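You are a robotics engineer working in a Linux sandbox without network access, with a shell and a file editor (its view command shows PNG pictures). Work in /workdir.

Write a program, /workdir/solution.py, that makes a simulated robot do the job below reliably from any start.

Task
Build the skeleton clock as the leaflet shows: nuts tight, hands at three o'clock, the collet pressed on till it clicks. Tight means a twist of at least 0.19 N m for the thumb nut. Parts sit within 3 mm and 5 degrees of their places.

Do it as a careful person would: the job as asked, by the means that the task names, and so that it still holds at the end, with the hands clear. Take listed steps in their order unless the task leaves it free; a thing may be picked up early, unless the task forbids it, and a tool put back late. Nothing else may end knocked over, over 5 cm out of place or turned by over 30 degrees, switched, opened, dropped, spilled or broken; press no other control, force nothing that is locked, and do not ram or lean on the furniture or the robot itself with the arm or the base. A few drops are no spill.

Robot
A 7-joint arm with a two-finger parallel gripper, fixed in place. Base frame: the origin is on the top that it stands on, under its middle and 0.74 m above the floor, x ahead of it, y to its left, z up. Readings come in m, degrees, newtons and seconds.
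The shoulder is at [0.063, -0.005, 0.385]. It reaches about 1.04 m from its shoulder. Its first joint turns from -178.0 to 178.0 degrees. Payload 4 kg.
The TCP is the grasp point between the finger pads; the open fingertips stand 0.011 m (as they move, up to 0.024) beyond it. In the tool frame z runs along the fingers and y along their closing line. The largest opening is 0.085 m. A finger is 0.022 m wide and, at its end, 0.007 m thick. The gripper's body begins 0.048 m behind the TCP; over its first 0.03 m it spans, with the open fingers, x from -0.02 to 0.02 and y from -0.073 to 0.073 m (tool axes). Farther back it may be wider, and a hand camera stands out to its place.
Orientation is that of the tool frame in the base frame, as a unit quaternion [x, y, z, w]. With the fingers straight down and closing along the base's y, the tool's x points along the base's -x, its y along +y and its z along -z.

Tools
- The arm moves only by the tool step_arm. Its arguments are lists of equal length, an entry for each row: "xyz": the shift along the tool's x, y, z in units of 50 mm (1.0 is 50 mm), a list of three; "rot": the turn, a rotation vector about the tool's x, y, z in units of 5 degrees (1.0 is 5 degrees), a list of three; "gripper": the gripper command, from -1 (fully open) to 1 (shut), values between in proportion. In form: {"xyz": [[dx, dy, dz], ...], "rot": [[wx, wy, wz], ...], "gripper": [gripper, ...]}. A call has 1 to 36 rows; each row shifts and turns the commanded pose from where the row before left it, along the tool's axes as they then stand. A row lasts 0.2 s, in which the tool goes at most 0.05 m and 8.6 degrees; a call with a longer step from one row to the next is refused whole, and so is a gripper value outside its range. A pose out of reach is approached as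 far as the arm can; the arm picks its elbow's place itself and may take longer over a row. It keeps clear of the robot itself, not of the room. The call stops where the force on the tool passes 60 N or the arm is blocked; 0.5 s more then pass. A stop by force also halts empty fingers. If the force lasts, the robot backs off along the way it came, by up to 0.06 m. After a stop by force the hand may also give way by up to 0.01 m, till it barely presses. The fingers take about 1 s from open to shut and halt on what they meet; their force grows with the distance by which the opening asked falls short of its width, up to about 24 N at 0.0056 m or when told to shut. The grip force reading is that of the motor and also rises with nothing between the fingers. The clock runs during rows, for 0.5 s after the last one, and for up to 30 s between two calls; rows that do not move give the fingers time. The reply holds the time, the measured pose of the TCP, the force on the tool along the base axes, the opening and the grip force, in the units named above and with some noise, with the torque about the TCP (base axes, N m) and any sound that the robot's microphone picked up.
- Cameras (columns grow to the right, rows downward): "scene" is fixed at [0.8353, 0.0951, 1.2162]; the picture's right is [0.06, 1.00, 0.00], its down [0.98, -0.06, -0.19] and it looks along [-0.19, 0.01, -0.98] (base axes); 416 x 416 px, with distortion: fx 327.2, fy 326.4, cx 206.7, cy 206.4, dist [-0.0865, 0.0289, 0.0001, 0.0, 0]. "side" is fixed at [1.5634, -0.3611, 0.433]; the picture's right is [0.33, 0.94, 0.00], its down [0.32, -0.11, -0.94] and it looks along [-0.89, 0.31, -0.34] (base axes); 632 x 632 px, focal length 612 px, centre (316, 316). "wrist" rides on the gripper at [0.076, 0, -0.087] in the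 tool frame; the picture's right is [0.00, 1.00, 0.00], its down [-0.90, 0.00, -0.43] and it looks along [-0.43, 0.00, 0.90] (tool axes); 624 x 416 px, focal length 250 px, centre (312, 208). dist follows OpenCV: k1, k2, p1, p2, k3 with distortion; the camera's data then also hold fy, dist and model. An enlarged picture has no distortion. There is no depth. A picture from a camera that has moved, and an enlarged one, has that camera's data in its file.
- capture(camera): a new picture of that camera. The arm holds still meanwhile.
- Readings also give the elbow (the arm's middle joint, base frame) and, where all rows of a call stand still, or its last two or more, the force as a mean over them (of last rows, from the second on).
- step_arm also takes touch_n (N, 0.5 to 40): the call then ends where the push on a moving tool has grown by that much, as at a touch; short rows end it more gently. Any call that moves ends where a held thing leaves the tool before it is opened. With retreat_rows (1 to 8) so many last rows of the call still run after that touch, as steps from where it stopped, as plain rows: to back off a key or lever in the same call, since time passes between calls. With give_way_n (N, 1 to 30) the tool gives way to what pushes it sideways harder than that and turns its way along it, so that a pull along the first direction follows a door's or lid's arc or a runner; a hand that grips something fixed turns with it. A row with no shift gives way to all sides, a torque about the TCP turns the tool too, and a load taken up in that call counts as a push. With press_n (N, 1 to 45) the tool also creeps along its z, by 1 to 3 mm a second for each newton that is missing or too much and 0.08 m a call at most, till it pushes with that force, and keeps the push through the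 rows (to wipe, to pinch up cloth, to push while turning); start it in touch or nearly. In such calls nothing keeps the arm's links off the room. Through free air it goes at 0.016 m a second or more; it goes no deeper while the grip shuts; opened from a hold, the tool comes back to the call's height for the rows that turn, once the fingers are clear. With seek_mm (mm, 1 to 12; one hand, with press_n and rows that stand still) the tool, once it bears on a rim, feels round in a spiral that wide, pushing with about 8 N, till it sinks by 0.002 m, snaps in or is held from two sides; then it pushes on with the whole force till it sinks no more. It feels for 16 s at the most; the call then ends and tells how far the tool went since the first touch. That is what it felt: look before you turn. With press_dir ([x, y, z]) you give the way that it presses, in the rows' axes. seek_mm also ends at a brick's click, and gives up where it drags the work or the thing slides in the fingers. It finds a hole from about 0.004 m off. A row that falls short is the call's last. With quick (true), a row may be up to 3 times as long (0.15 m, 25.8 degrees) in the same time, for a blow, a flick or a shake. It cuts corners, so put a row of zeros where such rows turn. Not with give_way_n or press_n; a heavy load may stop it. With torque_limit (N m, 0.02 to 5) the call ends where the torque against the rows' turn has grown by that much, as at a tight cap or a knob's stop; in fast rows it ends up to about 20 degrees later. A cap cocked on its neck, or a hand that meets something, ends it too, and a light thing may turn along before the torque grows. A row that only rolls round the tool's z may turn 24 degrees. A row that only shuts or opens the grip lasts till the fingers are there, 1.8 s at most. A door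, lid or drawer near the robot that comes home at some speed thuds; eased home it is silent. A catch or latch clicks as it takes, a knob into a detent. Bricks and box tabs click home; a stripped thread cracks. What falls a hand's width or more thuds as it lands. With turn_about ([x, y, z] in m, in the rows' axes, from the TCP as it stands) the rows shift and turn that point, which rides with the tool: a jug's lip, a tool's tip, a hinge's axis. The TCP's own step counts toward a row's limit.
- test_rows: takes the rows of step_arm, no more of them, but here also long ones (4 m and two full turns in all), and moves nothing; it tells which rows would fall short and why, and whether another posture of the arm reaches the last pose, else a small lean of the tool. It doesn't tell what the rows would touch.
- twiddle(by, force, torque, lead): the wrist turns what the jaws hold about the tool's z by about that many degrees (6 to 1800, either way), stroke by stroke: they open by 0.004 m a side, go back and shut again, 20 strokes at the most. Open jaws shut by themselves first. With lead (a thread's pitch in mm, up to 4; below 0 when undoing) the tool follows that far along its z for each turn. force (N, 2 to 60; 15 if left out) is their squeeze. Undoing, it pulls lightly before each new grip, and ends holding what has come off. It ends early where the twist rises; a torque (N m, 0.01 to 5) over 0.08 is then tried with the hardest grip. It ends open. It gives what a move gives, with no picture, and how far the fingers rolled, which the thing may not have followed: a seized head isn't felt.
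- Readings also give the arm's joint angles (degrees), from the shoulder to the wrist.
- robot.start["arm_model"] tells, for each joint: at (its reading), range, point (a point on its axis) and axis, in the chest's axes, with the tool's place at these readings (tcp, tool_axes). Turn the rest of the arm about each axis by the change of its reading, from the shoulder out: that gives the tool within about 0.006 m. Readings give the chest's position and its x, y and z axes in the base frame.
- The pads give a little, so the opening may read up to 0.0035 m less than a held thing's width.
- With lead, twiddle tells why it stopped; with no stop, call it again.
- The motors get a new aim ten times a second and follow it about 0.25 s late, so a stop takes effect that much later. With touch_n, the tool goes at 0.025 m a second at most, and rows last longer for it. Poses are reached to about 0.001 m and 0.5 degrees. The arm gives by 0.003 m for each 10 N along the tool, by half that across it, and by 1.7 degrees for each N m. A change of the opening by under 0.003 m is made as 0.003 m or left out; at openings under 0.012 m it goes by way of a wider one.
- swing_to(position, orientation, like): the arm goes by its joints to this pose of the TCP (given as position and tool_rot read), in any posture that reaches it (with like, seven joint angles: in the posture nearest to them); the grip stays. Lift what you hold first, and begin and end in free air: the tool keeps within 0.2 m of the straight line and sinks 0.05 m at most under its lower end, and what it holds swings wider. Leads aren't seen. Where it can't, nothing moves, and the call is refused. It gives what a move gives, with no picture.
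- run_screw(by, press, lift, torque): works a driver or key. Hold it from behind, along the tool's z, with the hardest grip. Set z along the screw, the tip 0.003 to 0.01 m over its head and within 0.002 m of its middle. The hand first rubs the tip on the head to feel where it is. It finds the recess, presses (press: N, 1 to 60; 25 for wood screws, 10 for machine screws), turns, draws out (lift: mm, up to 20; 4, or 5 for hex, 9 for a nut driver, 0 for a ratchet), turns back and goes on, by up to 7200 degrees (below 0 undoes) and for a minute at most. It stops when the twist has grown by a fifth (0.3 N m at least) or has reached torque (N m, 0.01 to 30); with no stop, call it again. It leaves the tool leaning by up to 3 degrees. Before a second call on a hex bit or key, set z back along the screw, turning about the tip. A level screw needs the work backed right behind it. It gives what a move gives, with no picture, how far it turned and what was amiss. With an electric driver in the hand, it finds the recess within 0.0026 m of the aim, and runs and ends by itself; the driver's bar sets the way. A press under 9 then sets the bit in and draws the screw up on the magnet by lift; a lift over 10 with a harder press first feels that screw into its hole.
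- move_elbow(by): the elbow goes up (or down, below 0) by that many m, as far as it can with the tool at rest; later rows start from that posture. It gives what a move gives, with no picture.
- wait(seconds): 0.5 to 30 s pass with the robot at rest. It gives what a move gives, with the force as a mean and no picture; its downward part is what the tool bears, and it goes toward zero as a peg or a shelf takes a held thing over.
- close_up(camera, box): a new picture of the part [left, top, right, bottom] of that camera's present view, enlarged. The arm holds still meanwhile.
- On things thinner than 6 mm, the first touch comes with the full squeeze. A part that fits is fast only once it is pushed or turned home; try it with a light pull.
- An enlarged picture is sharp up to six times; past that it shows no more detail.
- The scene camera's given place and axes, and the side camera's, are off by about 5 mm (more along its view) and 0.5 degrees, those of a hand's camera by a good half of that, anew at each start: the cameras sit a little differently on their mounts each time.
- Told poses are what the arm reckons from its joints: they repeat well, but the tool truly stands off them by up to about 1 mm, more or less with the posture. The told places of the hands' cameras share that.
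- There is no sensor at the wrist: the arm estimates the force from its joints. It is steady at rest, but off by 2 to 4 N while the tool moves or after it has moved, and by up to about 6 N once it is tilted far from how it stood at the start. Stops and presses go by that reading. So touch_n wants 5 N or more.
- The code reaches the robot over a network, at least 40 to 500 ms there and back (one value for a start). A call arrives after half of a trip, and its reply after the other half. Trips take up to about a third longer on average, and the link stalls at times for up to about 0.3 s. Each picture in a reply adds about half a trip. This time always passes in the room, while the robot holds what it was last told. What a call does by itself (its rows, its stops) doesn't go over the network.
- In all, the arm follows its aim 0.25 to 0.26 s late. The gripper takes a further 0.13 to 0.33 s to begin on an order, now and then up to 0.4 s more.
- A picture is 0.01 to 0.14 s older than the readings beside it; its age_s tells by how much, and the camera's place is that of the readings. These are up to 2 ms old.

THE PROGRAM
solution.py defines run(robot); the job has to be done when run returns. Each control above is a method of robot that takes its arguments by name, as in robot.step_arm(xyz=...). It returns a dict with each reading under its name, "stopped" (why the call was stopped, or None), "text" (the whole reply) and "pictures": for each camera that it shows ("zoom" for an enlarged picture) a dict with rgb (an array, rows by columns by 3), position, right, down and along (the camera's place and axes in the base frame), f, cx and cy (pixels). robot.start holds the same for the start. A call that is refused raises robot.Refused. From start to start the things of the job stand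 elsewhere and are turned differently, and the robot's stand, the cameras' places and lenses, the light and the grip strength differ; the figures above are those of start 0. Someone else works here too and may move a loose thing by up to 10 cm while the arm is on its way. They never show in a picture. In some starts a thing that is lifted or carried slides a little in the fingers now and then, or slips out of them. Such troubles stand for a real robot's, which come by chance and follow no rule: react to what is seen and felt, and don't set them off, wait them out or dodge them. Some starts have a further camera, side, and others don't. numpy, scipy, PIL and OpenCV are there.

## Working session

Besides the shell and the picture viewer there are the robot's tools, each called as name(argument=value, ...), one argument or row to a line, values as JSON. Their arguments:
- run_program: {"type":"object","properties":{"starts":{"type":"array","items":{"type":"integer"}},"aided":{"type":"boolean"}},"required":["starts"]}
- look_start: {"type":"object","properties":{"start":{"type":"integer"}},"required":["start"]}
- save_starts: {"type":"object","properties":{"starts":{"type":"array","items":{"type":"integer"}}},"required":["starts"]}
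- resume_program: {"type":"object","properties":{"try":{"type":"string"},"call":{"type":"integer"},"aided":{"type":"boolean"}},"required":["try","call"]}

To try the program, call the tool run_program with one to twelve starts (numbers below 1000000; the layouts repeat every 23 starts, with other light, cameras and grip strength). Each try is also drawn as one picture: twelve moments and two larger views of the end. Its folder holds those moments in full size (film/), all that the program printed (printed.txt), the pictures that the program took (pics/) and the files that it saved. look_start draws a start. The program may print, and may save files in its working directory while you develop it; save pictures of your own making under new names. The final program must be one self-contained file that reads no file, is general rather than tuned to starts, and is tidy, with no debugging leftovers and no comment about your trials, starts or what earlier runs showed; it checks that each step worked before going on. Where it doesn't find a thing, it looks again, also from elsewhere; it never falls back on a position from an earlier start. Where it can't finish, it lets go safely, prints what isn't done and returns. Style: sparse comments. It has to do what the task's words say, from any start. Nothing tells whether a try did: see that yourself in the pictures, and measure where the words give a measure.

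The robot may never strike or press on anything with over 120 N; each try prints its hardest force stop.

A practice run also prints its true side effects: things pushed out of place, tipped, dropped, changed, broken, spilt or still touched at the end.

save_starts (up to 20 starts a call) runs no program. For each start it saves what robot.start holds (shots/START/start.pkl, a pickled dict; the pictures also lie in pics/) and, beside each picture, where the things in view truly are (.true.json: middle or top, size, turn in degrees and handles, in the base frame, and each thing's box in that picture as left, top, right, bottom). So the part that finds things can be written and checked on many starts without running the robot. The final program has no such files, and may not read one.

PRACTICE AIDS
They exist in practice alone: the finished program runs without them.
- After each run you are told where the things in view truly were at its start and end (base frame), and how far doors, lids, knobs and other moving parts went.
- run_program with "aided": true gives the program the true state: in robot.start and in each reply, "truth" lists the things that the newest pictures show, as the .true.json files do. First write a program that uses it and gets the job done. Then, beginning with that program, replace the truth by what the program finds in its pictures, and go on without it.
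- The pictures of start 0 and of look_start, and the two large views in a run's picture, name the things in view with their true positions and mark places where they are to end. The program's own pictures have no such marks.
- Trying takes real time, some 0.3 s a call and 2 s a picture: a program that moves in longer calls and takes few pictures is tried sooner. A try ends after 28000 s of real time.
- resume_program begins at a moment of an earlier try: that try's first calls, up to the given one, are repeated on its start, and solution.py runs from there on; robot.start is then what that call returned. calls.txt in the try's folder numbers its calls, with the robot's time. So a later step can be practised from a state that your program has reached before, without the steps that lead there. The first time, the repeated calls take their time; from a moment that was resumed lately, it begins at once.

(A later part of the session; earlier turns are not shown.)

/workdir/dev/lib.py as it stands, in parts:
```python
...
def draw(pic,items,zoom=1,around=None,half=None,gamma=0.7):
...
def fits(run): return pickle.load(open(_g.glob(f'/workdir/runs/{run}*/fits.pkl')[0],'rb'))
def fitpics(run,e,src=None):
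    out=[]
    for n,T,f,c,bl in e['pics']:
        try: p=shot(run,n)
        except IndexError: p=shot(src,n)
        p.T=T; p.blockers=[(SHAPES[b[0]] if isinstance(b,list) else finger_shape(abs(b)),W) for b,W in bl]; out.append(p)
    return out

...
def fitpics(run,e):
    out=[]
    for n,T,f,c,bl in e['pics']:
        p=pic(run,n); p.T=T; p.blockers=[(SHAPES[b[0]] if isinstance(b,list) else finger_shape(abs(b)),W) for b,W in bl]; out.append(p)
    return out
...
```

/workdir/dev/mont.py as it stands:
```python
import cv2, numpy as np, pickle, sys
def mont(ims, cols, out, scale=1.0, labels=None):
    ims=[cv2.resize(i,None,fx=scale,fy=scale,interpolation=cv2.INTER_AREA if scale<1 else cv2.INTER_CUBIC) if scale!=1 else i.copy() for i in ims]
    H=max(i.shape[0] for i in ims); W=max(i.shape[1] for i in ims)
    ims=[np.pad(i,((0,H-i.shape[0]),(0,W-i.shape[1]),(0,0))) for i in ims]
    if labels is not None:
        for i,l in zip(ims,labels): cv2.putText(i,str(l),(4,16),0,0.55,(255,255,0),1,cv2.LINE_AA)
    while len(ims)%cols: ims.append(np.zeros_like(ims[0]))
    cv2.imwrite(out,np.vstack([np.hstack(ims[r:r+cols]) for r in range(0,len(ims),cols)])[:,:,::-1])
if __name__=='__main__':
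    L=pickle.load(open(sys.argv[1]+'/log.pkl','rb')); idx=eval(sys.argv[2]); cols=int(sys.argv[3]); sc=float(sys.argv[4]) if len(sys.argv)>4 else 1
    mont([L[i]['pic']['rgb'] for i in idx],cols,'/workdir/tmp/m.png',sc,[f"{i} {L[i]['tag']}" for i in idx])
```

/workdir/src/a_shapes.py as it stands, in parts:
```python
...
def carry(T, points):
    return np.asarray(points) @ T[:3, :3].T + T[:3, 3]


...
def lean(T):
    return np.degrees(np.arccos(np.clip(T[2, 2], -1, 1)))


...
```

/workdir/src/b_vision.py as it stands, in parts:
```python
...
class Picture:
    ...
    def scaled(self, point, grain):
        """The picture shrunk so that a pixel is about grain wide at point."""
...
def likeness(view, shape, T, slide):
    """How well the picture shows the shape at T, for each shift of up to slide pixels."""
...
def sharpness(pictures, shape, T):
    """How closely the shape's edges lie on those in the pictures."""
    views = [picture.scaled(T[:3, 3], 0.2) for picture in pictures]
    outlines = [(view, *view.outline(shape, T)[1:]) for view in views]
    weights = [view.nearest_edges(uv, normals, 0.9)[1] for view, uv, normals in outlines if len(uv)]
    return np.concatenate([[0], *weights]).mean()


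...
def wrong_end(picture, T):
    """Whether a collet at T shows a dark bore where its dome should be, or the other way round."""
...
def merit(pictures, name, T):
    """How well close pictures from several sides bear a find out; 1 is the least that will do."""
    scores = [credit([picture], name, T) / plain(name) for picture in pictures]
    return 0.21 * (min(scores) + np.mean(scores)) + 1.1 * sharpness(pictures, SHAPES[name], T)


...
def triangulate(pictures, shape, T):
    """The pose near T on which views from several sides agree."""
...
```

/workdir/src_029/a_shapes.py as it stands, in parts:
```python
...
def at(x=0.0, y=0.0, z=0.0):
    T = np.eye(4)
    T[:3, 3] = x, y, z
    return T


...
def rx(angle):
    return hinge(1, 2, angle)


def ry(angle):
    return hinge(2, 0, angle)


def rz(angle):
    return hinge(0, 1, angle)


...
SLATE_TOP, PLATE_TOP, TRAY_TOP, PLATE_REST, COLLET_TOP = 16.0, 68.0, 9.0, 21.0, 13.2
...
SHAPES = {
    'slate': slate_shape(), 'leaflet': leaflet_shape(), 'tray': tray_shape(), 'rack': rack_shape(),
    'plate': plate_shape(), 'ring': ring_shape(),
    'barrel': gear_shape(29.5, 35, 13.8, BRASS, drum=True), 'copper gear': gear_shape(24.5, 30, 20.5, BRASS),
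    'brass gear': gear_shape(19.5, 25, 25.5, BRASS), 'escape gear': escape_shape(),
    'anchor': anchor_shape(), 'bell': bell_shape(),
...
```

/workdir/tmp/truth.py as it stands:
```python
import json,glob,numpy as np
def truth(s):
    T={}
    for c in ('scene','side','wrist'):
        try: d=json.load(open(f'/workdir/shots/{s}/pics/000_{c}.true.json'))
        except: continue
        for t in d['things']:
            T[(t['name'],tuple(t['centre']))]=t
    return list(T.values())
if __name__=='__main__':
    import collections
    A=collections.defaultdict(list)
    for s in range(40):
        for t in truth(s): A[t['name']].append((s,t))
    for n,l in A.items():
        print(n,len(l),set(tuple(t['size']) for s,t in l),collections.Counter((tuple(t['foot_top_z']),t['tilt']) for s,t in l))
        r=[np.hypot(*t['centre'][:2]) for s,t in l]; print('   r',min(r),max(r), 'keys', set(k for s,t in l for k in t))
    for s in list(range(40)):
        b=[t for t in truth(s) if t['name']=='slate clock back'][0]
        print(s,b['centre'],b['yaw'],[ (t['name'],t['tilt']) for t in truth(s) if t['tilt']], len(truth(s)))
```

```bash
cd /workdir; cat src/f_job.py src/z_run.py; cat dev/tail.py; cat dev/lib.py
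```

```text
# ---------------------------------------------------------------- the job

MISREADINGS = (ValueError, IndexError, cv2.error)
LANDING = {'nut': 6.0, 'collet': 1.5}


class Job(Bench):
    ATTEMPTS = 24

    @property
    def left(self):
        return STEPS[sum(thing.fitted for thing in self.things):]

    def offset(self, thing, step):
        return inv(self.slate.T @ step.seat) @ thing.T

    def on_pin(self, thing, step):
        offset = self.offset(thing, step)
        return flat(offset[:, 3]) < 2.2 and lean(offset) < 5 and -4 < offset[2, 3] < 8

    def seated(self, thing, step):
        offset = self.offset(thing, step)
        turned = thing.shape.period == 360 and abs(yaw(offset)) > 3.5
        return self.on_pin(thing, step) and abs(offset[2, 3]) < 2.8 and not turned

    # -- picking up

    def choose_grasp(self, thing, step):
        """A grasp that takes the thing to its seat, or else to a place where it can be taken better."""
        for snug in (False, True):
            room = self.room(thing, snug)
            ways = ways_for(thing, self.slate.T @ step.seat, self.free_spots(thing), room)
            grasp = plan(thing, ways, room, polar(self.arm.T)[3])
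            if grasp:
                return grasp
        self.bumps.clear()
        raise Setback(f'no way to take the {thing.name}')

    def examine(self, thing, step, pictures):
        """Takes a last look from where the fingers set out; gives the grasp."""
        grasp = self.choose_grasp(thing, step)
        above = grasp.tool @ grasp.retreat(25)
        if all(parallax(thing.middle, picture.T, above @ MOUNT) < 18 for picture in pictures):
            pictures.append(self.view(thing.middle, thing.shape.radius + 30, unlike=above @ MOUNT))
        self.arm.opening = min(grasp.opening + 13, OPEN)
        self.travel(above)
        pictures.append(self.look(thing.middle, thing.shape.radius + 18))
        T = triangulate(pictures, thing.shape, thing.T)
        if merit(pictures, thing.name, T) < 1:
            raise Setback(f'the views of the {thing.name} disagree')
        thing.T, thing.doubt = T, 0.3
        return self.choose_grasp(thing, step)

    def take(self, grasp):
        arm, thing = self.arm, grasp.thing
        near = grasp.tool @ grasp.retreat(6)
        if arm.miss(near)[1] > 20:
            self.travel(grasp.tool @ grasp.retreat(25))
        arm.opening = grasp.opening
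        arm.move(near, step=20, rest=2)
        arm.settle(near, 0.6)
        if arm.move(grasp.tool, step=5, rest=1, touch_n=9) and arm.miss(grasp.tool)[0] > 2:
            self.bumps.append(carry(arm.T, [(0, y * (arm.width / 2 + 3), fingertip(arm.width)) for y in (-1, 1)]))
            arm.move(near, step=15)
            raise Setback(f'the fingers met something beside the {thing.name}')
        arm.settle(grasp.tool, 0.7)
        arm.grip(0)
        if not grasp.hold.width - 5 < arm.width < grasp.hold.width + 2.5:
            arm.grip(max(grasp.opening, min(arm.width + PLAY, OPEN)))
            arm.move(near, step=15)
            raise Setback(f'the fingers missed the {thing.name}')
        grasp.held = squared(inv(arm.T) @ thing.T, grasp.hold)
        self.grasp = grasp

    def lift(self):
        thing = self.grasp.thing
        if lean(thing.T) < 7 and thing.name != 'plate' and self.support(thing.middle) == TRAY_TOP and not thing.moved:
            self.things.append(Thing('peg', levelled(thing.T), 0.5))
        thing.moved = True
        self.arm.shift(z=22, step=8)
        self.check_grip()

    def look_at_held(self):
        shape = self.grasp.thing.shape
        return self.look(carry(self.arm.T @ self.grasp.held, shape.middle), shape.radius + 20)

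    def gauge(self, picture):
        """Measures how the held thing sits between the fingers; tells whether that is plain."""
        grasp, arm, shape = self.grasp, self.arm, self.grasp.thing.shape
        point, down = carry(grasp.held, grasp.hold.point), -arm.T[2, :3] * (1, 0, 1)

        def slid(slide, pivot, roll):
            return arm.T @ at(*point + slide * down) @ ry(pivot) @ rx(roll) @ at(*-point) @ grasp.held

        ways = [(slide, pivot, 0) for slide in range(-4, 15, 2) for pivot in range(-20, 21, 4)]
        if grasp.hold.normal is not None:
            ways += [(0, pivot, roll) for pivot in range(-12, 13, 4) for roll in range(-40, 41, 4)]
        coarse = picture.scaled(arm.T[:3, 3], 1.0)
        ways.sort(key=lambda way: -likeness(coarse, shape, slid(*way), 0).max())
        T = fit([picture], shape, slid(0, 0, 0), freedom((0.5, 0.5, 1.0), (0.7, 3, 1), arm.T), 0.8)
        steady = norm(carry(T, shape.middle) - carry(slid(0, 0, 0), shape.middle)) < 1.5
        options = [(rate([picture], shape, T) * (1.2 if steady else 1.04), T)]
        for way in ways[:3]:
            free = freedom((1, 0.5, 2), (4 if way[2] else 0.7, 5, 1), arm.T)
            T = fit([picture], shape, slid(*way), free, 1.2)
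            options.append((rate([picture], shape, T), T))
        score, T = max(options, key=itemgetter(0))
        grasp.thing.T, grasp.held = T, inv(arm.T) @ T
        return score > 0.7 * plain(grasp.thing.name) and not (grasp.thing.name == 'collet' and wrong_end(picture, T))

    # -- putting down

    def release(self):
        grasp, arm = self.grasp, self.arm
        self.check_grip()
        grasp.thing.T, grasp.thing.doubt, self.grasp = arm.T @ grasp.held, 1.5, None
        if arm.opening < grasp.opening:
            arm.grip(grasp.opening)
        arm.move(arm.aim @ grasp.retreat(25), step=12, rest=2)

    def set_down(self):
        """Stands the held thing on a free spot, or else back where it came from."""
        grasp, arm, thing = self.grasp, self.arm, self.grasp.thing
        if grasp.goal is None:
            spots = self.free_spots(thing)
            for slant in (0, 22, -22, 55, -55, 90, -90, None):
                if grasp.goal is None:
                    grasp.goal = best_goal(grasp, Way(partial(rests, spots, slant)), self.room(thing))[1]
        goal, grasp.goal = grasp.origin if grasp.goal is None else grasp.goal, None
        self.travel(at(z=35) @ goal @ inv(grasp.held))
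        self.gauge(self.look_at_held())
        tool = goal @ inv(grasp.held)
        if self.room(thing).clear(tool, grasp.boxes, 0.05) and reachable(tool):
            arm.settle(at(z=25) @ tool, 0.7)
        bears = arm.lower(55)
        self.check_grip()
        thing.T = arm.T @ grasp.held
        if not bears or thing.T[2, 3] > goal[2, 3] + 10 and grasp.tries < 4:
            grasp.tries += 1
            self.spots = self.spots[flat(self.spots - np.r_[thing.middle, 0]) > 40]
            raise Setback(f'no rest for the {thing.name} here')
        self.release()

    def align(self, step):
        """Brings the held thing just over its pins; tells whether it can go down there."""
        grasp, arm, thing = self.grasp, self.arm, self.grasp.thing
        spin = rz(yaw(inv(self.slate.T @ step.seat) @ grasp.goal))

        def hover(height):
            return self.slate.T @ at(z=height - step.seat[2, 3]) @ step.seat @ spin @ inv(grasp.held)

        def fits():
            T = hover(step.seat[2, 3])
            upright = 180 - lean(T) < MOST_TILT.get(thing.name, 36) + 4
            return upright and reachable(T) and self.room(thing).clear(T, hand_boxes(arm.width, grasp.opening), 0.05)

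        self.travel(hover(130))
        high = self.look()
        if not grasp.doubted and not self.clock_stays(high, self.landmark.T):
            grasp.doubted, self.slate.doubt = True, 1.0
            raise Setback('the slate seems to have moved')
        if not (self.gauge(high) and fits()):
            return False
        arm.move(hover(130), hover(step.top + 6), step=15, rest=3)
        self.check_grip()
        if not (self.gauge(self.look_at_held()) and fits()):
            return False
        arm.settle(hover(step.top + 3))
        return True

    def insert(self, step):
        """Lowers the held thing down its pins as far as it goes by itself."""
        grasp, arm, thing = self.grasp, self.arm, self.grasp.thing
        rest = LANDING.get(thing.name, 0)

        def left():
            self.check_grip()
            return (inv(self.slate.T @ step.seat) @ arm.T @ grasp.held)[:3, 3] - rest * UP

        for _ in range(3):
            if flat(left()) > 4.7:
                break
            arm.lower(left()[2] + 1.5)
            if left()[2] < 2:
                return
            arm.seek()
        grasp.tries, self.slate.doubt = grasp.tries + 1, 1.0
        arm.shift(z=max(step.top + 8 - step.seat[2, 3] - rest - left()[2], 0), step=10)
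        raise Setback(f'the {thing.name} did not go down')

    def tighten(self):
        """Runs the nut down its thread till the twist rises, then turns it tight; tells whether it did."""
        arm, tight = self.arm, False
        for _ in range(5):
            arm.straighten()
            tight = arm.twiddle(1800, 0.25)
            if tight or arm.reply['stopped']:
                break
        return tight and arm.twiddle(45, 0.32) or tight

    def press(self, thing):
        """Presses the collet on with the shut fingertips; tells whether it clicked."""
        arm = self.arm
        top = carry(thing.T, (0, 0, COLLET_TOP))
        arm.opening = 0
        above = tool_at(top + (fingertip(0) + 6) * UP, azimuth(top) + polar(arm.T)[3], 0)
        self.travel(above)
        arm.settle(above)
        arm.lower(14, step=2)
        clicked = any(arm.press(force) for force in (16, 26, 36))
        arm.opening = 40
        arm.shift(z=30, step=12, rest=2)
        return clicked

    def confirm(self, thing, step):
        """Looks whether the thing sits at its place."""
        thing.doubt = 1.5
        picture = self.look(thing.middle, thing.shape.radius + 20)
        seat = self.slate.T @ step.seat @ rz(yaw(self.offset(thing, step)))
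        options = []
        for T, trust in ((thing.T, 1.0), (seat, 1.06), (at(z=7) @ seat, 0.95)):
            T = fit([picture], thing.shape, T, freedom((0.4, 0.4, 0.15), (0.5, 0.5, 5)), 0.8)
            options.append((trust * rate([picture], thing.shape, T), T))
        score, thing.T = max(options, key=itemgetter(0))
        return score > 0.7 * plain(thing.name) and self.seated(thing, step)

    def fasten(self, thing, step):
        """Finishes a part that is on its pin and lets go."""
        fast = self.tighten() if thing.name == 'nut' else True
        if self.grasp:
            self.release()
        if thing.name == 'collet':
            fast = self.press(thing) or thing.trouble > 1
        if self.confirm(thing, step) and fast:
            self.accept(thing)
        else:
            self.slate.doubt = 1.0

    def accept(self, thing):
        thing.fitted, thing.doubt = True, 0.3
        self.bumps.clear()

    # -- the steps

    def review(self, pictures):
        """Takes back the steps of the hands if these have been knocked."""
        for step in STEPS[:-len(self.left)][::-1]:
            if not step.name.endswith('hand'):
                break
            hand = next(thing for thing in self.things if thing.name == step.name and thing.fitted)
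            hand.T = fit(pictures, hand.shape, hand.T, UPRIGHT)
            if rate(pictures, hand.shape, hand.T) > plain(hand.name) and self.seated(hand, step):
                break
            hand.fitted, hand.doubt = False, 15.0

    def advance(self):
        """Makes one go at the next step."""
        if self.slate is None or self.spots is None:
            self.survey()
        if self.slate.doubt:
            self.review(self.calibrate())
        step = self.left[0]
        if self.grasp is None:
            if self.missing and self.surveys < 2:
                self.survey()
            thing, pictures = self.find(step.name, carry(self.slate.T, step.seat[:3, 3]))
            if self.seated(thing, step) and thing.name not in LANDING:
                return self.accept(thing)
            if thing.name == 'collet' and self.on_pin(thing, step):
                return self.fasten(thing, step)
            self.take(self.examine(thing, step, pictures))
            if thing.name == 'nut' and self.on_pin(thing, step):
                return self.fasten(thing, step)
            self.lift()
        grasp = self.grasp
        if not grasp.aside and (grasp.thing.name != step.name or grasp.tries > 1 or not self.align(step)):
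            grasp.aside, grasp.goal = True, None
        if grasp.aside:
            self.set_down()
            grasp.thing.trouble = 0
        else:
            self.insert(step)
            self.fasten(grasp.thing, step)

    def build(self):
        goes = Counter()
        with suppress(Missing):
            while self.left and goes[len(self.left)] < self.ATTEMPTS:
                goes[len(self.left)] += 1
                with suppress(Setback, self.arm.robot.Refused, *MISREADINGS):
                    self.advance()

    def stand_back(self):
        for _ in range(5):
            with suppress(Setback, self.arm.robot.Refused):
                if self.grasp:
                    self.grasp.goal = None
                    self.set_down()
                self.travel(from_polar(azimuth(self.arm.T[:, 3]), 330, 380))
                return


def run(robot):
    job = Job(robot)
    job.build()
    job.stand_back()
    if job.left:
        print('Not done:', ', '.join(step.name for step in job.left))


# ---- development hooks
import pickle as _pk, time as _tm, os as _os, json as _js, traceback as _tb
np.set_printoptions(precision=1, suppress=True, linewidth=200)
_OPT=_js.load(open('/workdir/dev/opt.json')); _LOG=[]; _N=[0]; _T=[0.0]; _F=open('trace.txt','w',buffering=1)
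def _say(*a): print(f'[{_N[0]} {_T[0]:.0f}s]',*a,file=_F)
class _Proxy:
    def __init__(s,r): s._r=r; s.start=r.start; s.Refused=r.Refused
    def __getattr__(s,k):
        f=getattr(s._r,k)
        def g(**kw):
            _N[0]+=1
            try: o=f(**kw)
            except Exception as e: _say('REFUSED',k,e); raise
            _T[0]=o.get('time_s',_T[0]); ex={a:b for a,b in kw.items() if a not in('xyz','rot','gripper','box')}
            if k!='close_up':
                skip=('time_s','position','tool_rot','ft_force','moment','grip_width','grip_force','joint angles','elbow','chest position','chest axes','text','pictures','stopped','truth','mean force',"joints allow a turn about the tool's z of")
                _say('   ',k,len(kw.get('xyz',())),ex or '',*((np.array(o['position'])*1000,'F',np.array(o['ft_force']),'w %.1f'%(o['grip_width']*1000),np.round(o['joint angles']).astype(int)) if 'position' in o else ()),o.get('stopped') or '',{a:b for a,b in o.items() if a not in skip} or '')
            if o.get('heard'): _say('SOUND',o['heard'])
            return o
        return g
_taken=Picture.taken.__func__
def _tk(cls,shot): p=_taken(cls,shot); p.n=_N[0]; return p
Picture.taken=classmethod(_tk)
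_fit=fit
def fit(pictures,shape,T,free,*a,**k):
    R=_fit(pictures,shape,T,free,*a,**k); import sys as _s; who=_s._getframe(1).f_code.co_name
    if who!='likeliest':
        name=[n for n,s in SHAPES.items() if s is shape][0]; sc=[rate([p],shape,R) for p in pictures]
        _say('fit',who,name,'#%d'%len(_LOG),R[:3,3],'yaw %.1f lean %.1f'%(yaw(R),lean(R)),'moved',R[:3,3]-T[:3,3],'%.1f'%norm(rotvec(inv(T)@R)),'score',' '.join('%.2f'%x for x in sc))
        _LOG.append(dict(who=who,name=name,T0=T,T=R,pics=[(getattr(p,'n',-1),p.T,p.f,p.centre,[([n for n,s in SHAPES.items() if s is b][:1] or round(b.blocks[0][1][0]*-2),W) for b,W in p.blockers]) for p in pictures]))
    return R
def _wrap(name,after=None,before=None):
    f=getattr(Job,name)
    def g(self,*a,**k):
        if before: before(self,*a)
        t0=_tm.process_time(); r=f(self,*a,**k)
        if after: after(self,r,_tm.process_time()-t0,*a)
        return r
    setattr(Job,name,g)
def _dump(self):
    r=self.arm.robot; self.arm.robot=None; rep=self.arm.reply; self.arm.reply={k:v for k,v in rep.items() if k!='pictures'}
    st=dict(self.__dict__); st['arm']=dict(self.arm.__dict__); d=lambda L:[{k:v for k,v in t.__dict__.items() if k!='shape'} for t in L]
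    st['things']=d(self.things); st['mirages']=d(self.mirages); st['slate']=self.things.index(self.slate); st['grasp']=None
    _pk.dump(st,open(f'state_{_N[0]}.pkl','wb')); self.arm.robot=r; self.arm.reply=rep; _pk.dump(_LOG,open('fits.pkl','wb'))
def _save(self):
    step=self.left[0]
    if self.slate and not self.grasp: _dump(self)
_wrap('advance',before=_save)
_adv=Job.advance
def _advance(s):
    try: return _adv(s)
    except MISREADINGS: _say('Error',_tb.format_exc()); raise
Job.advance=_advance
_wrap('clock_stays',lambda s,r,t,p,T:_say('clock_stays',r,*['%.2f'%search(p,s.landmark.shape,[T],k,0.4)[0][0] for k in (2,40)]))
_disc=discover
def discover(picture,names,cells,surplus,fallen=False):
    t=_tm.process_time(); r=_disc(picture,names,cells,surplus,fallen)
    if names: _say('discover %.0fs'%(_tm.process_time()-t),'fallen' if fallen else '',' '.join(f'{n}:{sc:.2f}'+('/%d'%lean(T) if lean(T)>5 else '')+('@%d,%d'%tuple(T[:2,3]) if fallen else '') for sc,n,T in r),'MISSING %s'%list((Counter(names)-Counter(n for _,n,_ in r)).elements()) if len(r)<len(names) else '')
    return r
_wrap('calibrate',lambda s,r,t:_say('seating',s.arm.seating[:3,3],rotvec(s.arm.seating)*10,'drift',s.drift[:2,3]))
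_wrap('identify',lambda s,r,t,th:_say('identified %.0fs'%t,th.name,th.T[:3,3],'lean %.0f'%lean(th.T),'%.2f'%rate(r,th.shape,th.T),len(r)))
_wrap('choose_grasp',lambda s,r,t,*a:_say('grasp %.1fs cost %.1f'%(t,r.cost),polar(r.tool),'->',polar(r.goal@inv(r.held)),'hold at',carry(r.held,r.hold.point)-(0,0,fingertip(r.hold.width)),'ASIDE' if r.aside else ''))
_g=Job.gauge
def _gauge(s,p):
    h=s.grasp.held; r=_g(s,p); g=s.grasp; d=carry(g.held,g.hold.point)-carry(h,g.hold.point); w=rotvec(g.held@inv(h))
    _say('gauged',g.thing.name,d,w,'%.2f'%rate([p],g.thing.shape,g.thing.T),'SLID' if norm(d)>1.5 or norm(w)>3 else '','' if r else 'UNSURE'); return r
Job.gauge=_gauge
_wrap('release',before=lambda s,*a:_say('release at',(inv(s.slate.T)@s.arm.T@s.grasp.held)[:3,3]))
_wrap('confirm',lambda s,r,t,th,st:_say('confirm',th.name,'OK' if r else 'NOT',s.offset(th,st)[:3,3],'yaw %.1f lean %.1f'%(yaw(s.offset(th,st)),lean(s.offset(th,st)))))
_lk=Arm.look
def _look(s,*a):
    p=_lk(s,*a); _keep(p); _say('    look p%d f %.0f'%(p.n,p.f)); return p
Arm.look=_look
def _keep(p): p.n=_N[0]; _pk.dump((p.rgb,p.f,p.centre,p.T),open(f'v{p.n}.pkl','wb'))
_ov=Arm.overview
def _overview(s,*a):
    p=_ov(s,*a); _keep(p); _say('overview p%d'%p.n); return p
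Arm.overview=_overview
_si=Setback.__init__
def _sb(self,*a): _say('SETBACK',*a); Exception.__init__(self,*a)
Setback.__init__=_sb
def _load(robot,path):
    st=_pk.load(open(path,'rb')); job=Job(robot); a=st.pop('arm'); a['robot']=robot; job.arm.__dict__.update(a); job.arm.note(robot.start)
    def mk(d): t=Thing(d['name'],d['T']); t.__dict__.update(d); return t
    job.__dict__.update(st); job.things=[mk(d) for d in st['things']]; job.mirages=[mk(d) for d in st['mirages']]; job.slate=job.things[st['slate']]; _N[0]=int(path.split('_')[-1][:-4]); return job
_run=run
def run(robot):
    robot=_Proxy(robot); STEPS[:]=[s for s in STEPS if s.name not in _OPT.get('skip',()) and s.name in _OPT.get('only',KIT)]
    if 'nuts' in _OPT:
        _k=int(abs(robot.start['position'][0])*1e4)%4; _nuts=[s for s in STEPS if s.name=='nut']; _drop=[id(s) for s in (_nuts[_k:]+_nuts[:_k])[_OPT['nuts']:]]; STEPS[:]=[s for s in STEPS if id(s) not in _drop]
    try:
        if _OPT.get('script'): exec(open(_OPT["script"]).read(),{**globals(),"robot":robot})
        elif _OPT.get('state'):
            job=_load(robot,_OPT['state'])
            job.ATTEMPTS=_OPT.get('attempts',24); STEPS[:]=STEPS[:_OPT.get('until')]; job.build(); _say('LEFT',[s.name for s in job.left]); job.stand_back()
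        else: Job.ATTEMPTS=_OPT.get('attempts',24); STEPS[:]=STEPS[:_OPT.get('until')]; _run(robot)
    except BaseException: _say(_tb.format_exc()); print(_tb.format_exc()[-300:])
    _pk.dump(_LOG,open('fits.pkl','wb')); import resource as _rs; _say('END cpu %.0f mem %.0f'%(_tm.process_time(),_rs.getrusage(0).ru_maxrss/1024))
import glob as _g, pickle, sys, time, json
for _f in sorted(_g.glob('/workdir/src/[a-y]_*.py')): exec(compile(open(_f).read(),_f,'exec'))
sys.path[:0]=['/workdir/dev','/workdir/tmp']
from mont import mont
from truth import truth
np.set_printoptions(precision=2, suppress=True, linewidth=170)
KIND={'slate clock back':'slate','clock pillar':'pillar','spring barrel':'barrel','large copper gear':'copper gear','small brass gear':'brass gear','steel escape gear':'escape gear','pallet anchor':'anchor','pierced clock plate':'plate','clock bell':'bell','thumb nut':'nut','chapter ring':'ring','hour hand':'hour hand','minute hand':'minute hand'}
OFF={'slate':(0,38),'plate':(0,5),'anchor':(0,-8),'hour hand':(0,15.5),'minute hand':(0,26.5)}
def true_poses(s):
    out=[]
    for t in truth(s):
        k=KIND.get(t['name'],t['name']); o=OFF.get(k,(0,0))
        out.append((k,at(t['centre'][0]*1000,t['centre'][1]*1000,t['foot_top_z'][0]*1000)@rz(t['yaw'])@at(-o[0],-o[1]),t['tilt']))
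    return out
def draw(pic,items,zoom=1,around=None,half=None,gamma=0.7):
    rgb=pic.rgb; c=np.zeros(2)
    if around is not None:
        h=int(half*pic.f/pic.depth(around)); c=np.round(pic.project(around)).astype(int)-h; rgb=window(rgb,c,(2*h,2*h)); zoom=zoom/(2*h)
    im=cv2.resize(rgb,None,fx=zoom,fy=zoom,interpolation=cv2.INTER_CUBIC); im=(255*(im/255.)**gamma).astype(np.uint8)
    for sh,T in items:
        X,uv,n=pic.outline(sh,T)
        for p,q in zip((uv-c+.5)*zoom-.5,n):
            t=np.array([q[1],-q[0]])*1.0; cv2.line(im,tuple(((p-t)*16).astype(int)),tuple(((p+t)*16).astype(int)),(255,0,255),1,cv2.LINE_AA,4)
    return im
def oldlog(run):
    L=pickle.load(open(f'/workdir/runs/{run}/log.pkl','rb')); return L,[Picture.taken(l['pic']) for l in L]
def picfile(run,n):
    f=_g.glob(f'/workdir/runs/{run}*/pics/{n:03d}_zoom.png')[0]; return f
def shot(run,n):
    f=picfile(run,n); j=json.load(open(f[:-3]+'json')); j['rgb']=np.ascontiguousarray(cv2.imread(f)[:,:,::-1]); return Picture.taken(j)
def mosaics(run):
    ns=sorted(int(f.split('/')[-1].split('_')[0]) for f in _g.glob(f'/workdir/runs/{run}*/pics/*_zoom.json'))
    ns=[n for n in ns if cv2.imread(picfile(run,n)).shape[1]==416] if len(ns)<40 else [n for n in ns[:12] if cv2.imread(picfile(run,n)).shape[1]==416]
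    return stitched([shot(run,n) for n in ns[:9]])
def fits(run): return pickle.load(open(_g.glob(f'/workdir/runs/{run}*/fits.pkl')[0],'rb'))
def fitpics(run,e,src=None):
    out=[]
    for n,T,f,c,bl in e['pics']:
        try: p=shot(run,n)
        except IndexError: p=shot(src,n)
        p.T=T; p.blockers=[(SHAPES[b[0]] if isinstance(b,list) else finger_shape(abs(b)),W) for b,W in bl]; out.append(p)
    return out

def pic(run,n):
    return Picture(*pickle.load(open(_g.glob(f'/workdir/runs/{run}*/v{n}.pkl')[0],'rb')))
def fitpics(run,e):
    out=[]
    for n,T,f,c,bl in e['pics']:
        p=pic(run,n); p.T=T; p.blockers=[(SHAPES[b[0]] if isinstance(b,list) else finger_shape(abs(b)),W) for b,W in bl]; out.append(p)
    return out
def rect(p,T,half,k=12):
    g=(np.indices((2*half*k,)*2).transpose(2,1,0)+.5)/k-half; g[...,1]*=-1
    uv=p.project(carry(T,np.dstack([g,0*g[...,0]]).reshape(-1,3))).reshape(*g.shape)
    return cv2.remap(p.rgb,np.float32(uv),None,cv2.INTER_CUBIC)
from types import SimpleNamespace as NS
def loadjob(run,n):
    st=pickle.load(open(_g.glob(f'/workdir/runs/{run}*/state_{n}.pkl')[0],'rb')); job=Job.__new__(Job); a=st.pop('arm'); job.__dict__.update(st); job.arm=Arm.__new__(Arm); job.arm.__dict__.update(a)
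    def mk(d): t=Thing(d['name'],d['T']); t.__dict__.update(d); return t
    job.things=[mk(d) for d in st['things']]; job.mirages=[mk(d) for d in st['mirages']]; job.slate=job.things[st['slate']]; return job
```

```bash
cd /workdir; cat dev/t15.py; echo ----; cat dev/t17.py; echo ----; cat dev/t18.py; echo ----; cat dev/t10.py; echo ---; cat dev/ev.sh dev/tr.sh dev/f.sh dev/sub.py; dev/f.sh 029_start27 400 412 'fallen_near|step_arm' 170 | head -40
```

```text
# identify on stored pictures
exec(open('/workdir/dev/lib.py').read())
def states(run): return sorted(int(f.split('_')[-1][:-4]) for f in _g.glob(f'/workdir/runs/{run}*/state_*.pkl'))
def case(run,ns,name,xy=None,ln=None):
    job=loadjob(run,max(s for s in states(run) if s<ns[0])); L=fits(run); P={}
    for e in L:
        if e['pics'][-1][0] in ns and e['pics'][-1][0] not in P: P[e['pics'][-1][0]]=fitpics(run,e)[-1]
    ps=[P[n] for n in ns]; it=iter(ps); job.view=lambda *a,**k: next(it)
    if xy is None: th=min(job.named(name),key=lambda t:norm(ps[0].project(t.middle)-(312,208)))
    else:
        th=Thing(name,at(*xy)@ry(ln or 0)); th.T=at(*(np.array(xy)-np.r_[th.middle[:2],th.points[:,2].min()]))@th.T; job.things.append(th)
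    t=time.time()
    try: r=job.identify(th); msg='ok'
    except (Setback,StopIteration) as e: msg=repr(e); r=ps
    print(run[-2:],ns,name,'%.0fs'%(time.time()-t),msg,th.name,th.middle.round(1),'lean %.0f low %.1f'%(lean(th.T),th.points[:,2].min()),'merit %.2f'%merit(r,th.name,th.T),len(r),flush=True)
    return [draw(p,[(th.shape,th.T)],180,th.middle,th.shape.radius*1.3+3) for p in ps]
if __name__=='__main__':
    R='028_start'; ims=[]
    for c in [(R+'70',(482,484),'collet'),(R+'70',(505,507),'collet'),(R+'70',(551,553),'collet'),(R+'70',(165,167),'escape gear'),
          (R+'37',(202,204),'anchor',(719,107,9),88),(R+'37',(225,227),'anchor'),(R+'56',(444,446),'nut',(239,-391,9),71),(R+'56',(448,450),'nut'),(R+'56',(488,490),'nut'),(R+'56',(420,422),'nut',(668,-127,68))]:
        ims+=case(*c)
    mont(ims,8,'/workdir/tmp/m.png',1,['']*len(ims))
----
# surveys on stored overviews: python3 dev/t17.py run:pic ...
exec(open('/workdir/dev/lib.py').read())
def states(run): return sorted(int(f.split('_')[-1][:-4]) for f in _g.glob(f'/workdir/runs/{run}*/state_*.pkl'))
_d=discover
def discover(picture,names,cells,surplus,fallen=False):
    r=_d(picture,names,cells,surplus,fallen)
    if fallen and names: print('   fallen pass',' '.join(f'{n}:{sc:.2f}/%d@%d,%d'%(lean(T),*T[:2,3]) for sc,n,T in r),'MISSING',list((Counter(names)-Counter(n for _,n,_ in r)).elements()))
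    return r
for a in sys.argv[1:]:
    run,n,*drop=a.split(':'); n=int(n); ss=[s for s in states(run) if s<n]
    job=loadjob(run,max(ss) if ss else min(states(run)))
    if not ss: job.things=[]; job.slate=job.drift=None
    job.things=[t for t in job.things if t.name not in drop or t.fitted]; job.mirages=[]
    job.arm.T=from_polar(0,240,450); job.travel=lambda T:None; job.arm.overview=lambda:pic(run,n); t=time.time(); print(a); job.survey(); print('   %.0fs'%(time.time()-t),'missing',job.missing,'hints',[tuple(np.int32(h[:2]).tolist()) for h in job.hints],flush=True)
----
# can every resting attitude be brought to its seat?   t18.py name[:lean,lean] ...
exec(open('/workdir/dev/lib.py').read())
st=lambda n:next(s for s in STEPS if s.name==n)
def attitudes(shape):
    out=[]
    for T in lying_poses(shape):
        d=T[2,:3]
        key=(flat(d),d[2]) if shape.period<360 else (abs(d[0]),d[1],d[2])
        if all(norm(np.subtract(key,k))>0.1 for k,_ in out): out.append((key,T))
    return [T for _,T in out]
def settle(shape,T):
    if lean(T)<3: return T
    m=carry(T,shape.middle); R=T@rolled(shape,tuple(np.round(-T[2,:3],3)))
    if lean(R)<6: R=levelled(R)
    return at(*m[:2],carry(T,shape.cloud[:,:3])[:,2].min())@grounded(shape,R)
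def chain(job,name,T):
    th=Thing(name,T,0.3); job.things=[t for t in job.things if t.name!=name]+[th]; s=''
    for k in range(4):
        try: g=job.choose_grasp(th,st(name))
        except Setback: return s+'NOWAY'
        if not g.aside: return s+'seat%d>%d'%(polar(g.tool)[4],polar(g.goal@inv(g.held))[4])
        s+='%.0f/%d>%d '%(g.cost,polar(g.tool)[4],polar(g.goal@inv(g.held))[4]); th.T=settle(th.shape,g.goal); s+='(%d~%d) '%(lean(g.goal),lean(th.T))
    return s+'STUCK'
if __name__=='__main__':
  for arg in sys.argv[1:]:
    name,_,ls=arg.partition(':'); sh=SHAPES[name]
    for A in attitudes(sh):
        if ls and not any(abs(lean(A)-float(l))<5 for l in ls.split(',')): continue
        if not ls and norm(settle(sh,A)[2,:3]-A[2,:3])>0.2 and sh.period==360: continue
        for a in (10,130,250):
            job=loadjob('029_start16',237); t=time.time(); job.things=[t for t in job.things if t.name in('tray','slate','leaflet','pillar')]
            r=chain(job,name,at(*((690,190,9) if name not in('nut','collet','bell') else (360,-300,9)))@rz(a)@A)
            print(name,'lean %.0f'%lean(A),-A[2,:3].round(1),a,r,'%.0fs'%(time.time()-t),flush=True)
----
# plans for every part of every layout, from the true poses
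exec(open('/workdir/dev/lib.py').read())
from types import SimpleNamespace as NS
for s in map(int,sys.argv[1:]):
    j=Job.__new__(Job); j.bumps,j.mirages=[],[]; j.grasp=None; j.arm=NS(T=from_polar(0,400,300),width=60,opening=60); j.arm.aim=j.arm.T
    j.arm.miss=lambda T:Arm.miss(j.arm,T); j.things=[]
    for k,T,tilt in true_poses(s):
        if tilt>60: T=at(*carry(T,(0,0,0))[:2],T[2,3])@rz(yaw(T))@ry(tilt)@at(*-SHAPES[k].middle); T=at(z=-carry(T,bulk(k))[:,2].min())@T
        j.things.append(Thing(k,T,1.0))
    j.slate=j.named('slate')[0]; j.things.append(Thing('leaflet',pickle.load(open('/workdir/dev/leaflets.pkl','rb'))[s]))
    j.spots=np.array([(*from_polar(a,r,0)[:3,3],60) for a in range(-100,101,10) for r in (350,450,550)])
    j.travel=lambda T:j.room().route(j.arm.T,T,j.boxes()); j.look=lambda *a:None
    out=[]
    for st in STEPS:
        if not j.named(st.name): continue
        th=min(j.named(st.name),key=lambda t:flat(t.middle-carry(j.slate.T,st.seat[:3,3]))); t=time.time()
        try:
            j.view(th.middle,0); g=j.choose_grasp(th,st); p=polar(g.tool); q=polar(g.goal@inv(g.held))
            if g.aside or abs(p[4])>12 or abs(p[5])>0 or g.cost>14: out.append('%s r%.0f h%.0f t%.0f/%.0f>h%.0f t%.0f c%.0f%s %.0fs'%(st.name[:6],p[1],p[3],p[4],p[5],q[3],q[4],g.cost,' ASIDE'*g.aside,time.time()-t)) if g.aside or g.cost>9 else 0
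        except Setback as e: out.append('!! %s r%.0f %s'%(st.name,flat(th.middle-SHOULDER),e))
        th.T,th.fitted,th.doubt=j.slate.T@st.seat,True,0.3
    print(s,'; '.join(out),flush=True)
---
#!/bin/sh
# ev.sh RUN : events only
cd /workdir; dev/tr.sh $1 'STEP|SETBACK|SLID|UNSURE|ASIDE|\] confirm|SOUND|REFUSED|MISSING|LEFT|Error|seek_mm|swing_to|END' 400 | sed -E -e 's/ cpu [0-9]+$//' -e 's/^\[([0-9]+) [0-9]+s\]/\1/' -e 's/confirm [a-z ]+ OK.*/ok/' -e 's/ STEP//' -e "s/step_arm.*seek_mm.*\] w [0-9.]+ \[[^]]*\].*/SEEK/" -e 's/grasp .*ASIDE/ASIDE/' -e 's/discover.*MISSING/MISSING/' -e 's/SETBACK (the )?/!/' | cut -c1-${2:-80} | tr '\n' ';' | sed -E -e 's/;[0-9]+ ok;/ ok;/g' -e 's/([0-9]+ ASIDE;)[0-9]+ ASIDE;/\1/g' -e 's/[0-9]+ ([a-z]{3})[a-z ]* ok;/\1 /g'; echo
#!/bin/sh
# tr.sh RUN [pattern]  condensed trace
cat /workdir/runs/$1*/trace.txt | sed -e 's/the force on the tool changed by as much as was asked.*/TOUCH/' -e 's/np.float64//g; s/array//g; s/  */ /g' | grep -E "${2:-.}" | cut -c1-${3:-190}
#!/bin/sh
# f.sh RUN from to [exclude]
cd /workdir; dev/tr.sh $1 . 280 | awk -F'[][ ]' "\$2>=$2 && \$2<=$3" | grep -vE "${4:- fit |look p|clock_stays}" | sed -E -e 's/^\[([0-9]+) [0-9]+s\]/\1/' -e 's/step_arm //' -e 's/stopped in row/@/' -e "s/\{'out of reach, approached as far as the arm can':/OOR/" -e "s/\{'touch_n': [0-9]+\}/T/" | cut -c1-${5:-160}
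def sub(f,a,b,n=1):
    f='/workdir/src/'+{'a':'a_shapes','b':'b_vision','c':'c_arm','d':'d_plan','e':'e_bench','f':'f_job','z':'z_run'}[f]+'.py' if len(f)==1 else f
    s=open(f).read(); assert a in s,(f,a); open(f,'w').write(s.replace(a,b,n))
400 release at [-1.4 -1.6 88.5]
403 look p403 f 635
403 fit confirm minute hand #621 [490.4 -31.4 88.1] yaw -140.8 lean 0.3 moved [ 0.4 -0.6 0.2] 1.0 score 1.05
403 fit confirm minute hand #622 [490.7 -31.5 88. ] yaw -141.4 lean 0.3 moved [0.7 1.4 0.1] 1.4 score 1.05
403 fit confirm minute hand #623 [489.6 -31.9 94.9] yaw -141.4 lean 0.1 moved [-0.4 1. -0. ] 1.4 score 0.94
403 confirm minute hand OK [-1.3 -0.9 0.2] yaw -1.1 lean 0.3
403 STEP collet cpu 238
404 move_elbow 0 {'by': 0.2} [502.2 -25.4 146.4] F [ 0.3 -0.5 -0.3] w 20.4 [ 15 51 23 86 -9 64 -148] OOR 'row 1'}
406 look p406 f 548
406 fit upright_near nut #624 [ 433.4 -354.7 -0. ] yaw -0.0 lean 0.0 moved [-0.1 1. -0. ] 0.0 score 0.52
406 fit upright_near collet #625 [ 433.5 -355.5 0. ] yaw -0.0 lean 0.0 moved [-0.1 -0.1 0. ] 0.0 score 0.95
408 look p408 f 541
408 fit triangulate collet #642 [ 432.9 -356.1 -0.6] yaw 0.0 lean 5.1 moved [-0.3 -0.4 0.2] 5.1 score 1.01 0.91
408 fit triangulate collet #643 [ 433.1 -355.7 -1.1] yaw 0.0 lean 0.0 moved [ 0.2 0.4 -0.5] 0.0 score 0.96 0.91
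408 fit triangulate collet #644 [ 437. -349.8 3.4] yaw 2.8 lean 87.6 moved [ 0.6 0.4 -1.8] 2.0 score 0.83 0.87
408 fit triangulate collet #645 [ 430.5 -353.7 4.1] yaw -6.5 lean 48.4 moved [ 0.3 -0. 0.8] 3.1 score 0.89 0.62
408 fit triangulate collet #646 [ 429.8 -360.2 8.7] yaw 4.6 lean 89.1 moved [-0.5 -0.2 1.8] 1.9 score 0.77 0.79
408 fit triangulate collet #647 [ 432.8 -356.2 -0.4] yaw 0.9 lean 6.7 moved [ 0.6 -0.1 0.9] 2.0 score 1.03 0.91
408 fit triangulate collet #648 [ 433.1 -355.7 -1.1] yaw 0.9 lean 0.0 moved [ 0.3 0.5 -0.6] 0.0 score 0.94 0.92
408 fit triangulate collet #649 [ 430.4 -353.6 4. ] yaw -2.5 lean 49.5 moved [0.3 0. 0.7] 3.3 score 0.88 0.64
408 fit triangulate collet #650 [ 437. -349.9 3.3] yaw 3.3 lean 87.4 moved [ 0.7 0.2 -1.2] 2.0 score 0.81 0.87
408 identified 2s collet [ 433.1 -355.7 -1.1] lean 0 0.93 2
408 grasp 1.2s cost 5.0 [-43.6 515.5 25.7 -15. 0. -0. ] -> [ -4.4 431.3 125.1 1. 0. 0.1] hold at [-0. -0. -4.5] 
410 look p410 f 1240
410 fit triangulate collet #651 [ 433.6 -355.2 -0.7] yaw 0.0 lean 5.4 moved [0.6 0.2 0.2] 5.4 score 0.90 0.92 0.94
410 fit triangulate collet #652 [ 433.2 -355.5 -0.5] yaw 0.0 lean 0.0 moved [-0.4 -0.3 0.2] 0.0 score 0.97 0.92 0.88
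410 grasp 1.3s cost 4.9 [-43.6 515.4 26.4 -15. 0. -0. ] -> [ -4.4 431.3 125.1 1.1 0. 0.1] hold at [ 0. -0. -4.5] 
```

```bash
cd /workdir; cat > dev/t19.py <<'E'
exec(open('/workdir/dev/lib.py').read())
run='029_start27'; L=fits(run); sh=SHAPES['collet']
ps=fitpics(run,L[652]); ims=[]
print([p.n if hasattr(p,'n') else 0 for p in ps])
for k in (643,644,645,646):
    T=L[k]['T']
    for flip in (0,1):
        U=T@at(z=COLLET_TOP)@rx(180) if flip else T
        U=triangulate(ps[:2],sh,U)
        print(k,flip,carry(U,sh.middle),'lean %.0f'%lean(U),'merit2 %.2f merit3 %.2f'%(merit(ps[:2],'collet',U),merit(ps,'collet',U)),[wrong_end(p,U) for p in ps],['%.2f'%sharpness([p],sh,U) for p in ps])
        if k in(643,645): ims+=[draw(p,[(sh,U)],200,carry(U,sh.middle),14) for p in ps]
mont(ims,6,'/workdir/tmp/m.png',1,['']*len(ims))
E
python3 dev/t19.py
```

```text
[0, 0, 0]
643 0 [ 433.1  -355.7     5.53] lean 0 merit2 1.11 merit3 1.00 [np.False_, np.False_, np.False_] ['0.43', '0.41', '0.21']
643 1 [ 433.22 -355.45    4.21] lean 180 merit2 0.69 merit3 0.62 [np.True_, np.True_, np.True_] ['0.44', '0.36', '0.24']
644 0 [ 433.48 -355.4     3.61] lean 87 merit2 1.10 merit3 1.02 [np.False_, np.False_, np.False_] ['0.52', '0.46', '0.38']
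644 1 [ 433.85 -355.1     8.97] lean 89 merit2 0.95 merit3 0.83 [np.False_, np.False_, np.False_] ['0.40', '0.39', '0.15']
645 0 [ 434.62 -356.38    8.46] lean 48 merit2 0.95 merit3 0.85 [np.False_, np.False_, np.False_] ['0.52', '0.38', '0.16']
645 1 [ 432.5  -355.05    5.8 ] lean 130 merit2 0.68 merit3 0.68 [np.True_, np.False_, np.False_] ['0.46', '0.30', '0.26']
646 0 [ 433.87 -355.04    8.86] lean 89 merit2 0.95 merit3 0.83 [np.False_, np.False_, np.False_] ['0.41', '0.38', '0.15']
646 1 [ 433.46 -355.43    3.67] lean 87 merit2 1.11 merit3 1.03 [np.False_, np.False_, np.False_] ['0.53', '0.47', '0.38']
```

View /workdir/tmp/m.png

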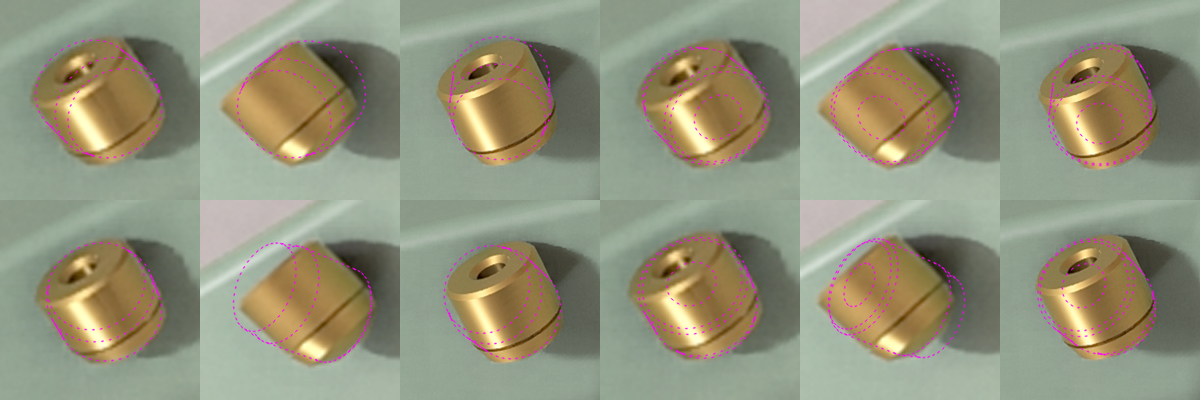

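```bash
cd /workdir; cat > dev/t19.py <<'E'
exec(open('/workdir/dev/lib.py').read())
run='029_start27'; L=fits(run); sh=SHAPES['collet']
ps=fitpics(run,L[652]); ims=[]
mid=carry(L[643]['T'],sh.middle)
t=time.time()
poses=[at(*mid)@rz(a)@ry(tilt)@at(*-sh.middle) for tilt in range(0,181,15) for a in np.linspace(0,360,max(1,round(24*np.sin(np.radians(tilt)))),endpoint=False)]
sc=[np.mean([likeness(p.scaled(mid,0.4),sh,T,5).max() for p in ps[:2]]) for T in poses]
print(len(poses),time.time()-t)
for i in np.argsort(sc)[::-1][:8]:
    U=triangulate(ps[:2],sh,poses[i])
    print('%.2f'%sc[i],'lean %.0f'%lean(poses[i]),poses[i][:3,2],carry(U,sh.middle),'lean %.0f'%lean(U),'merit2 %.2f merit3 %.2f'%(merit(ps[:2],'collet',U),merit(ps,'collet',U)),[int(wrong_end(p,U)) for p in ps],['%.2f'%sharpness([p],sh,U) for p in ps])
    if len(ims)<12: ims+=[draw(p,[(sh,U)],200,carry(U,sh.middle),14) for p in ps]
mont(ims,6,'/workdir/tmp/m.png',1,['']*len(ims))
E
python3 dev/t19.py
```

```text
184 1.6613633632659912
0.97 lean 90 [-0.87  0.5   0.  ] [ 433.49 -355.49    6.88] lean 90 merit2 1.51 merit3 1.34 [0, 0, 0] ['0.77', '0.73', '0.30']
0.94 lean 0 [0. 0. 1.] [ 433.1  -355.7     5.52] lean 0 merit2 1.11 merit3 1.00 [0, 0, 0] ['0.42', '0.41', '0.21']
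0.91 lean 15 [-0.13  0.22  0.97] [ 433.05 -355.41    5.72] lean 10 merit2 1.13 merit3 1.00 [0, 0, 0] ['0.59', '0.40', '0.22']
0.91 lean 180 [ 0.  0. -1.] [ 433.24 -355.48    4.18] lean 180 merit2 0.68 merit3 0.62 [1, 1, 1] ['0.43', '0.36', '0.23']
0.90 lean 165 [-0.13 -0.22 -0.97] [ 433.45 -355.98    5.47] lean 167 merit2 0.71 merit3 0.57 [1, 1, 1] ['0.48', '0.36', '0.20']
0.90 lean 15 [0.13 0.22 0.97] [ 433.1  -355.74    5.61] lean 0 merit2 1.10 merit3 0.99 [0, 0, 0] ['0.41', '0.41', '0.22']
0.89 lean 90 [-0.5  -0.87  0.  ] [ 433.43 -355.43    3.85] lean 88 merit2 1.11 merit3 1.04 [0, 0, 0] ['0.50', '0.47', '0.38']
0.89 lean 90 [ 0.87 -0.5   0.  ] [ 434.04 -355.89    6.46] lean 90 merit2 1.16 merit3 1.09 [0, 0, 0] ['0.62', '0.52', '0.34']
```

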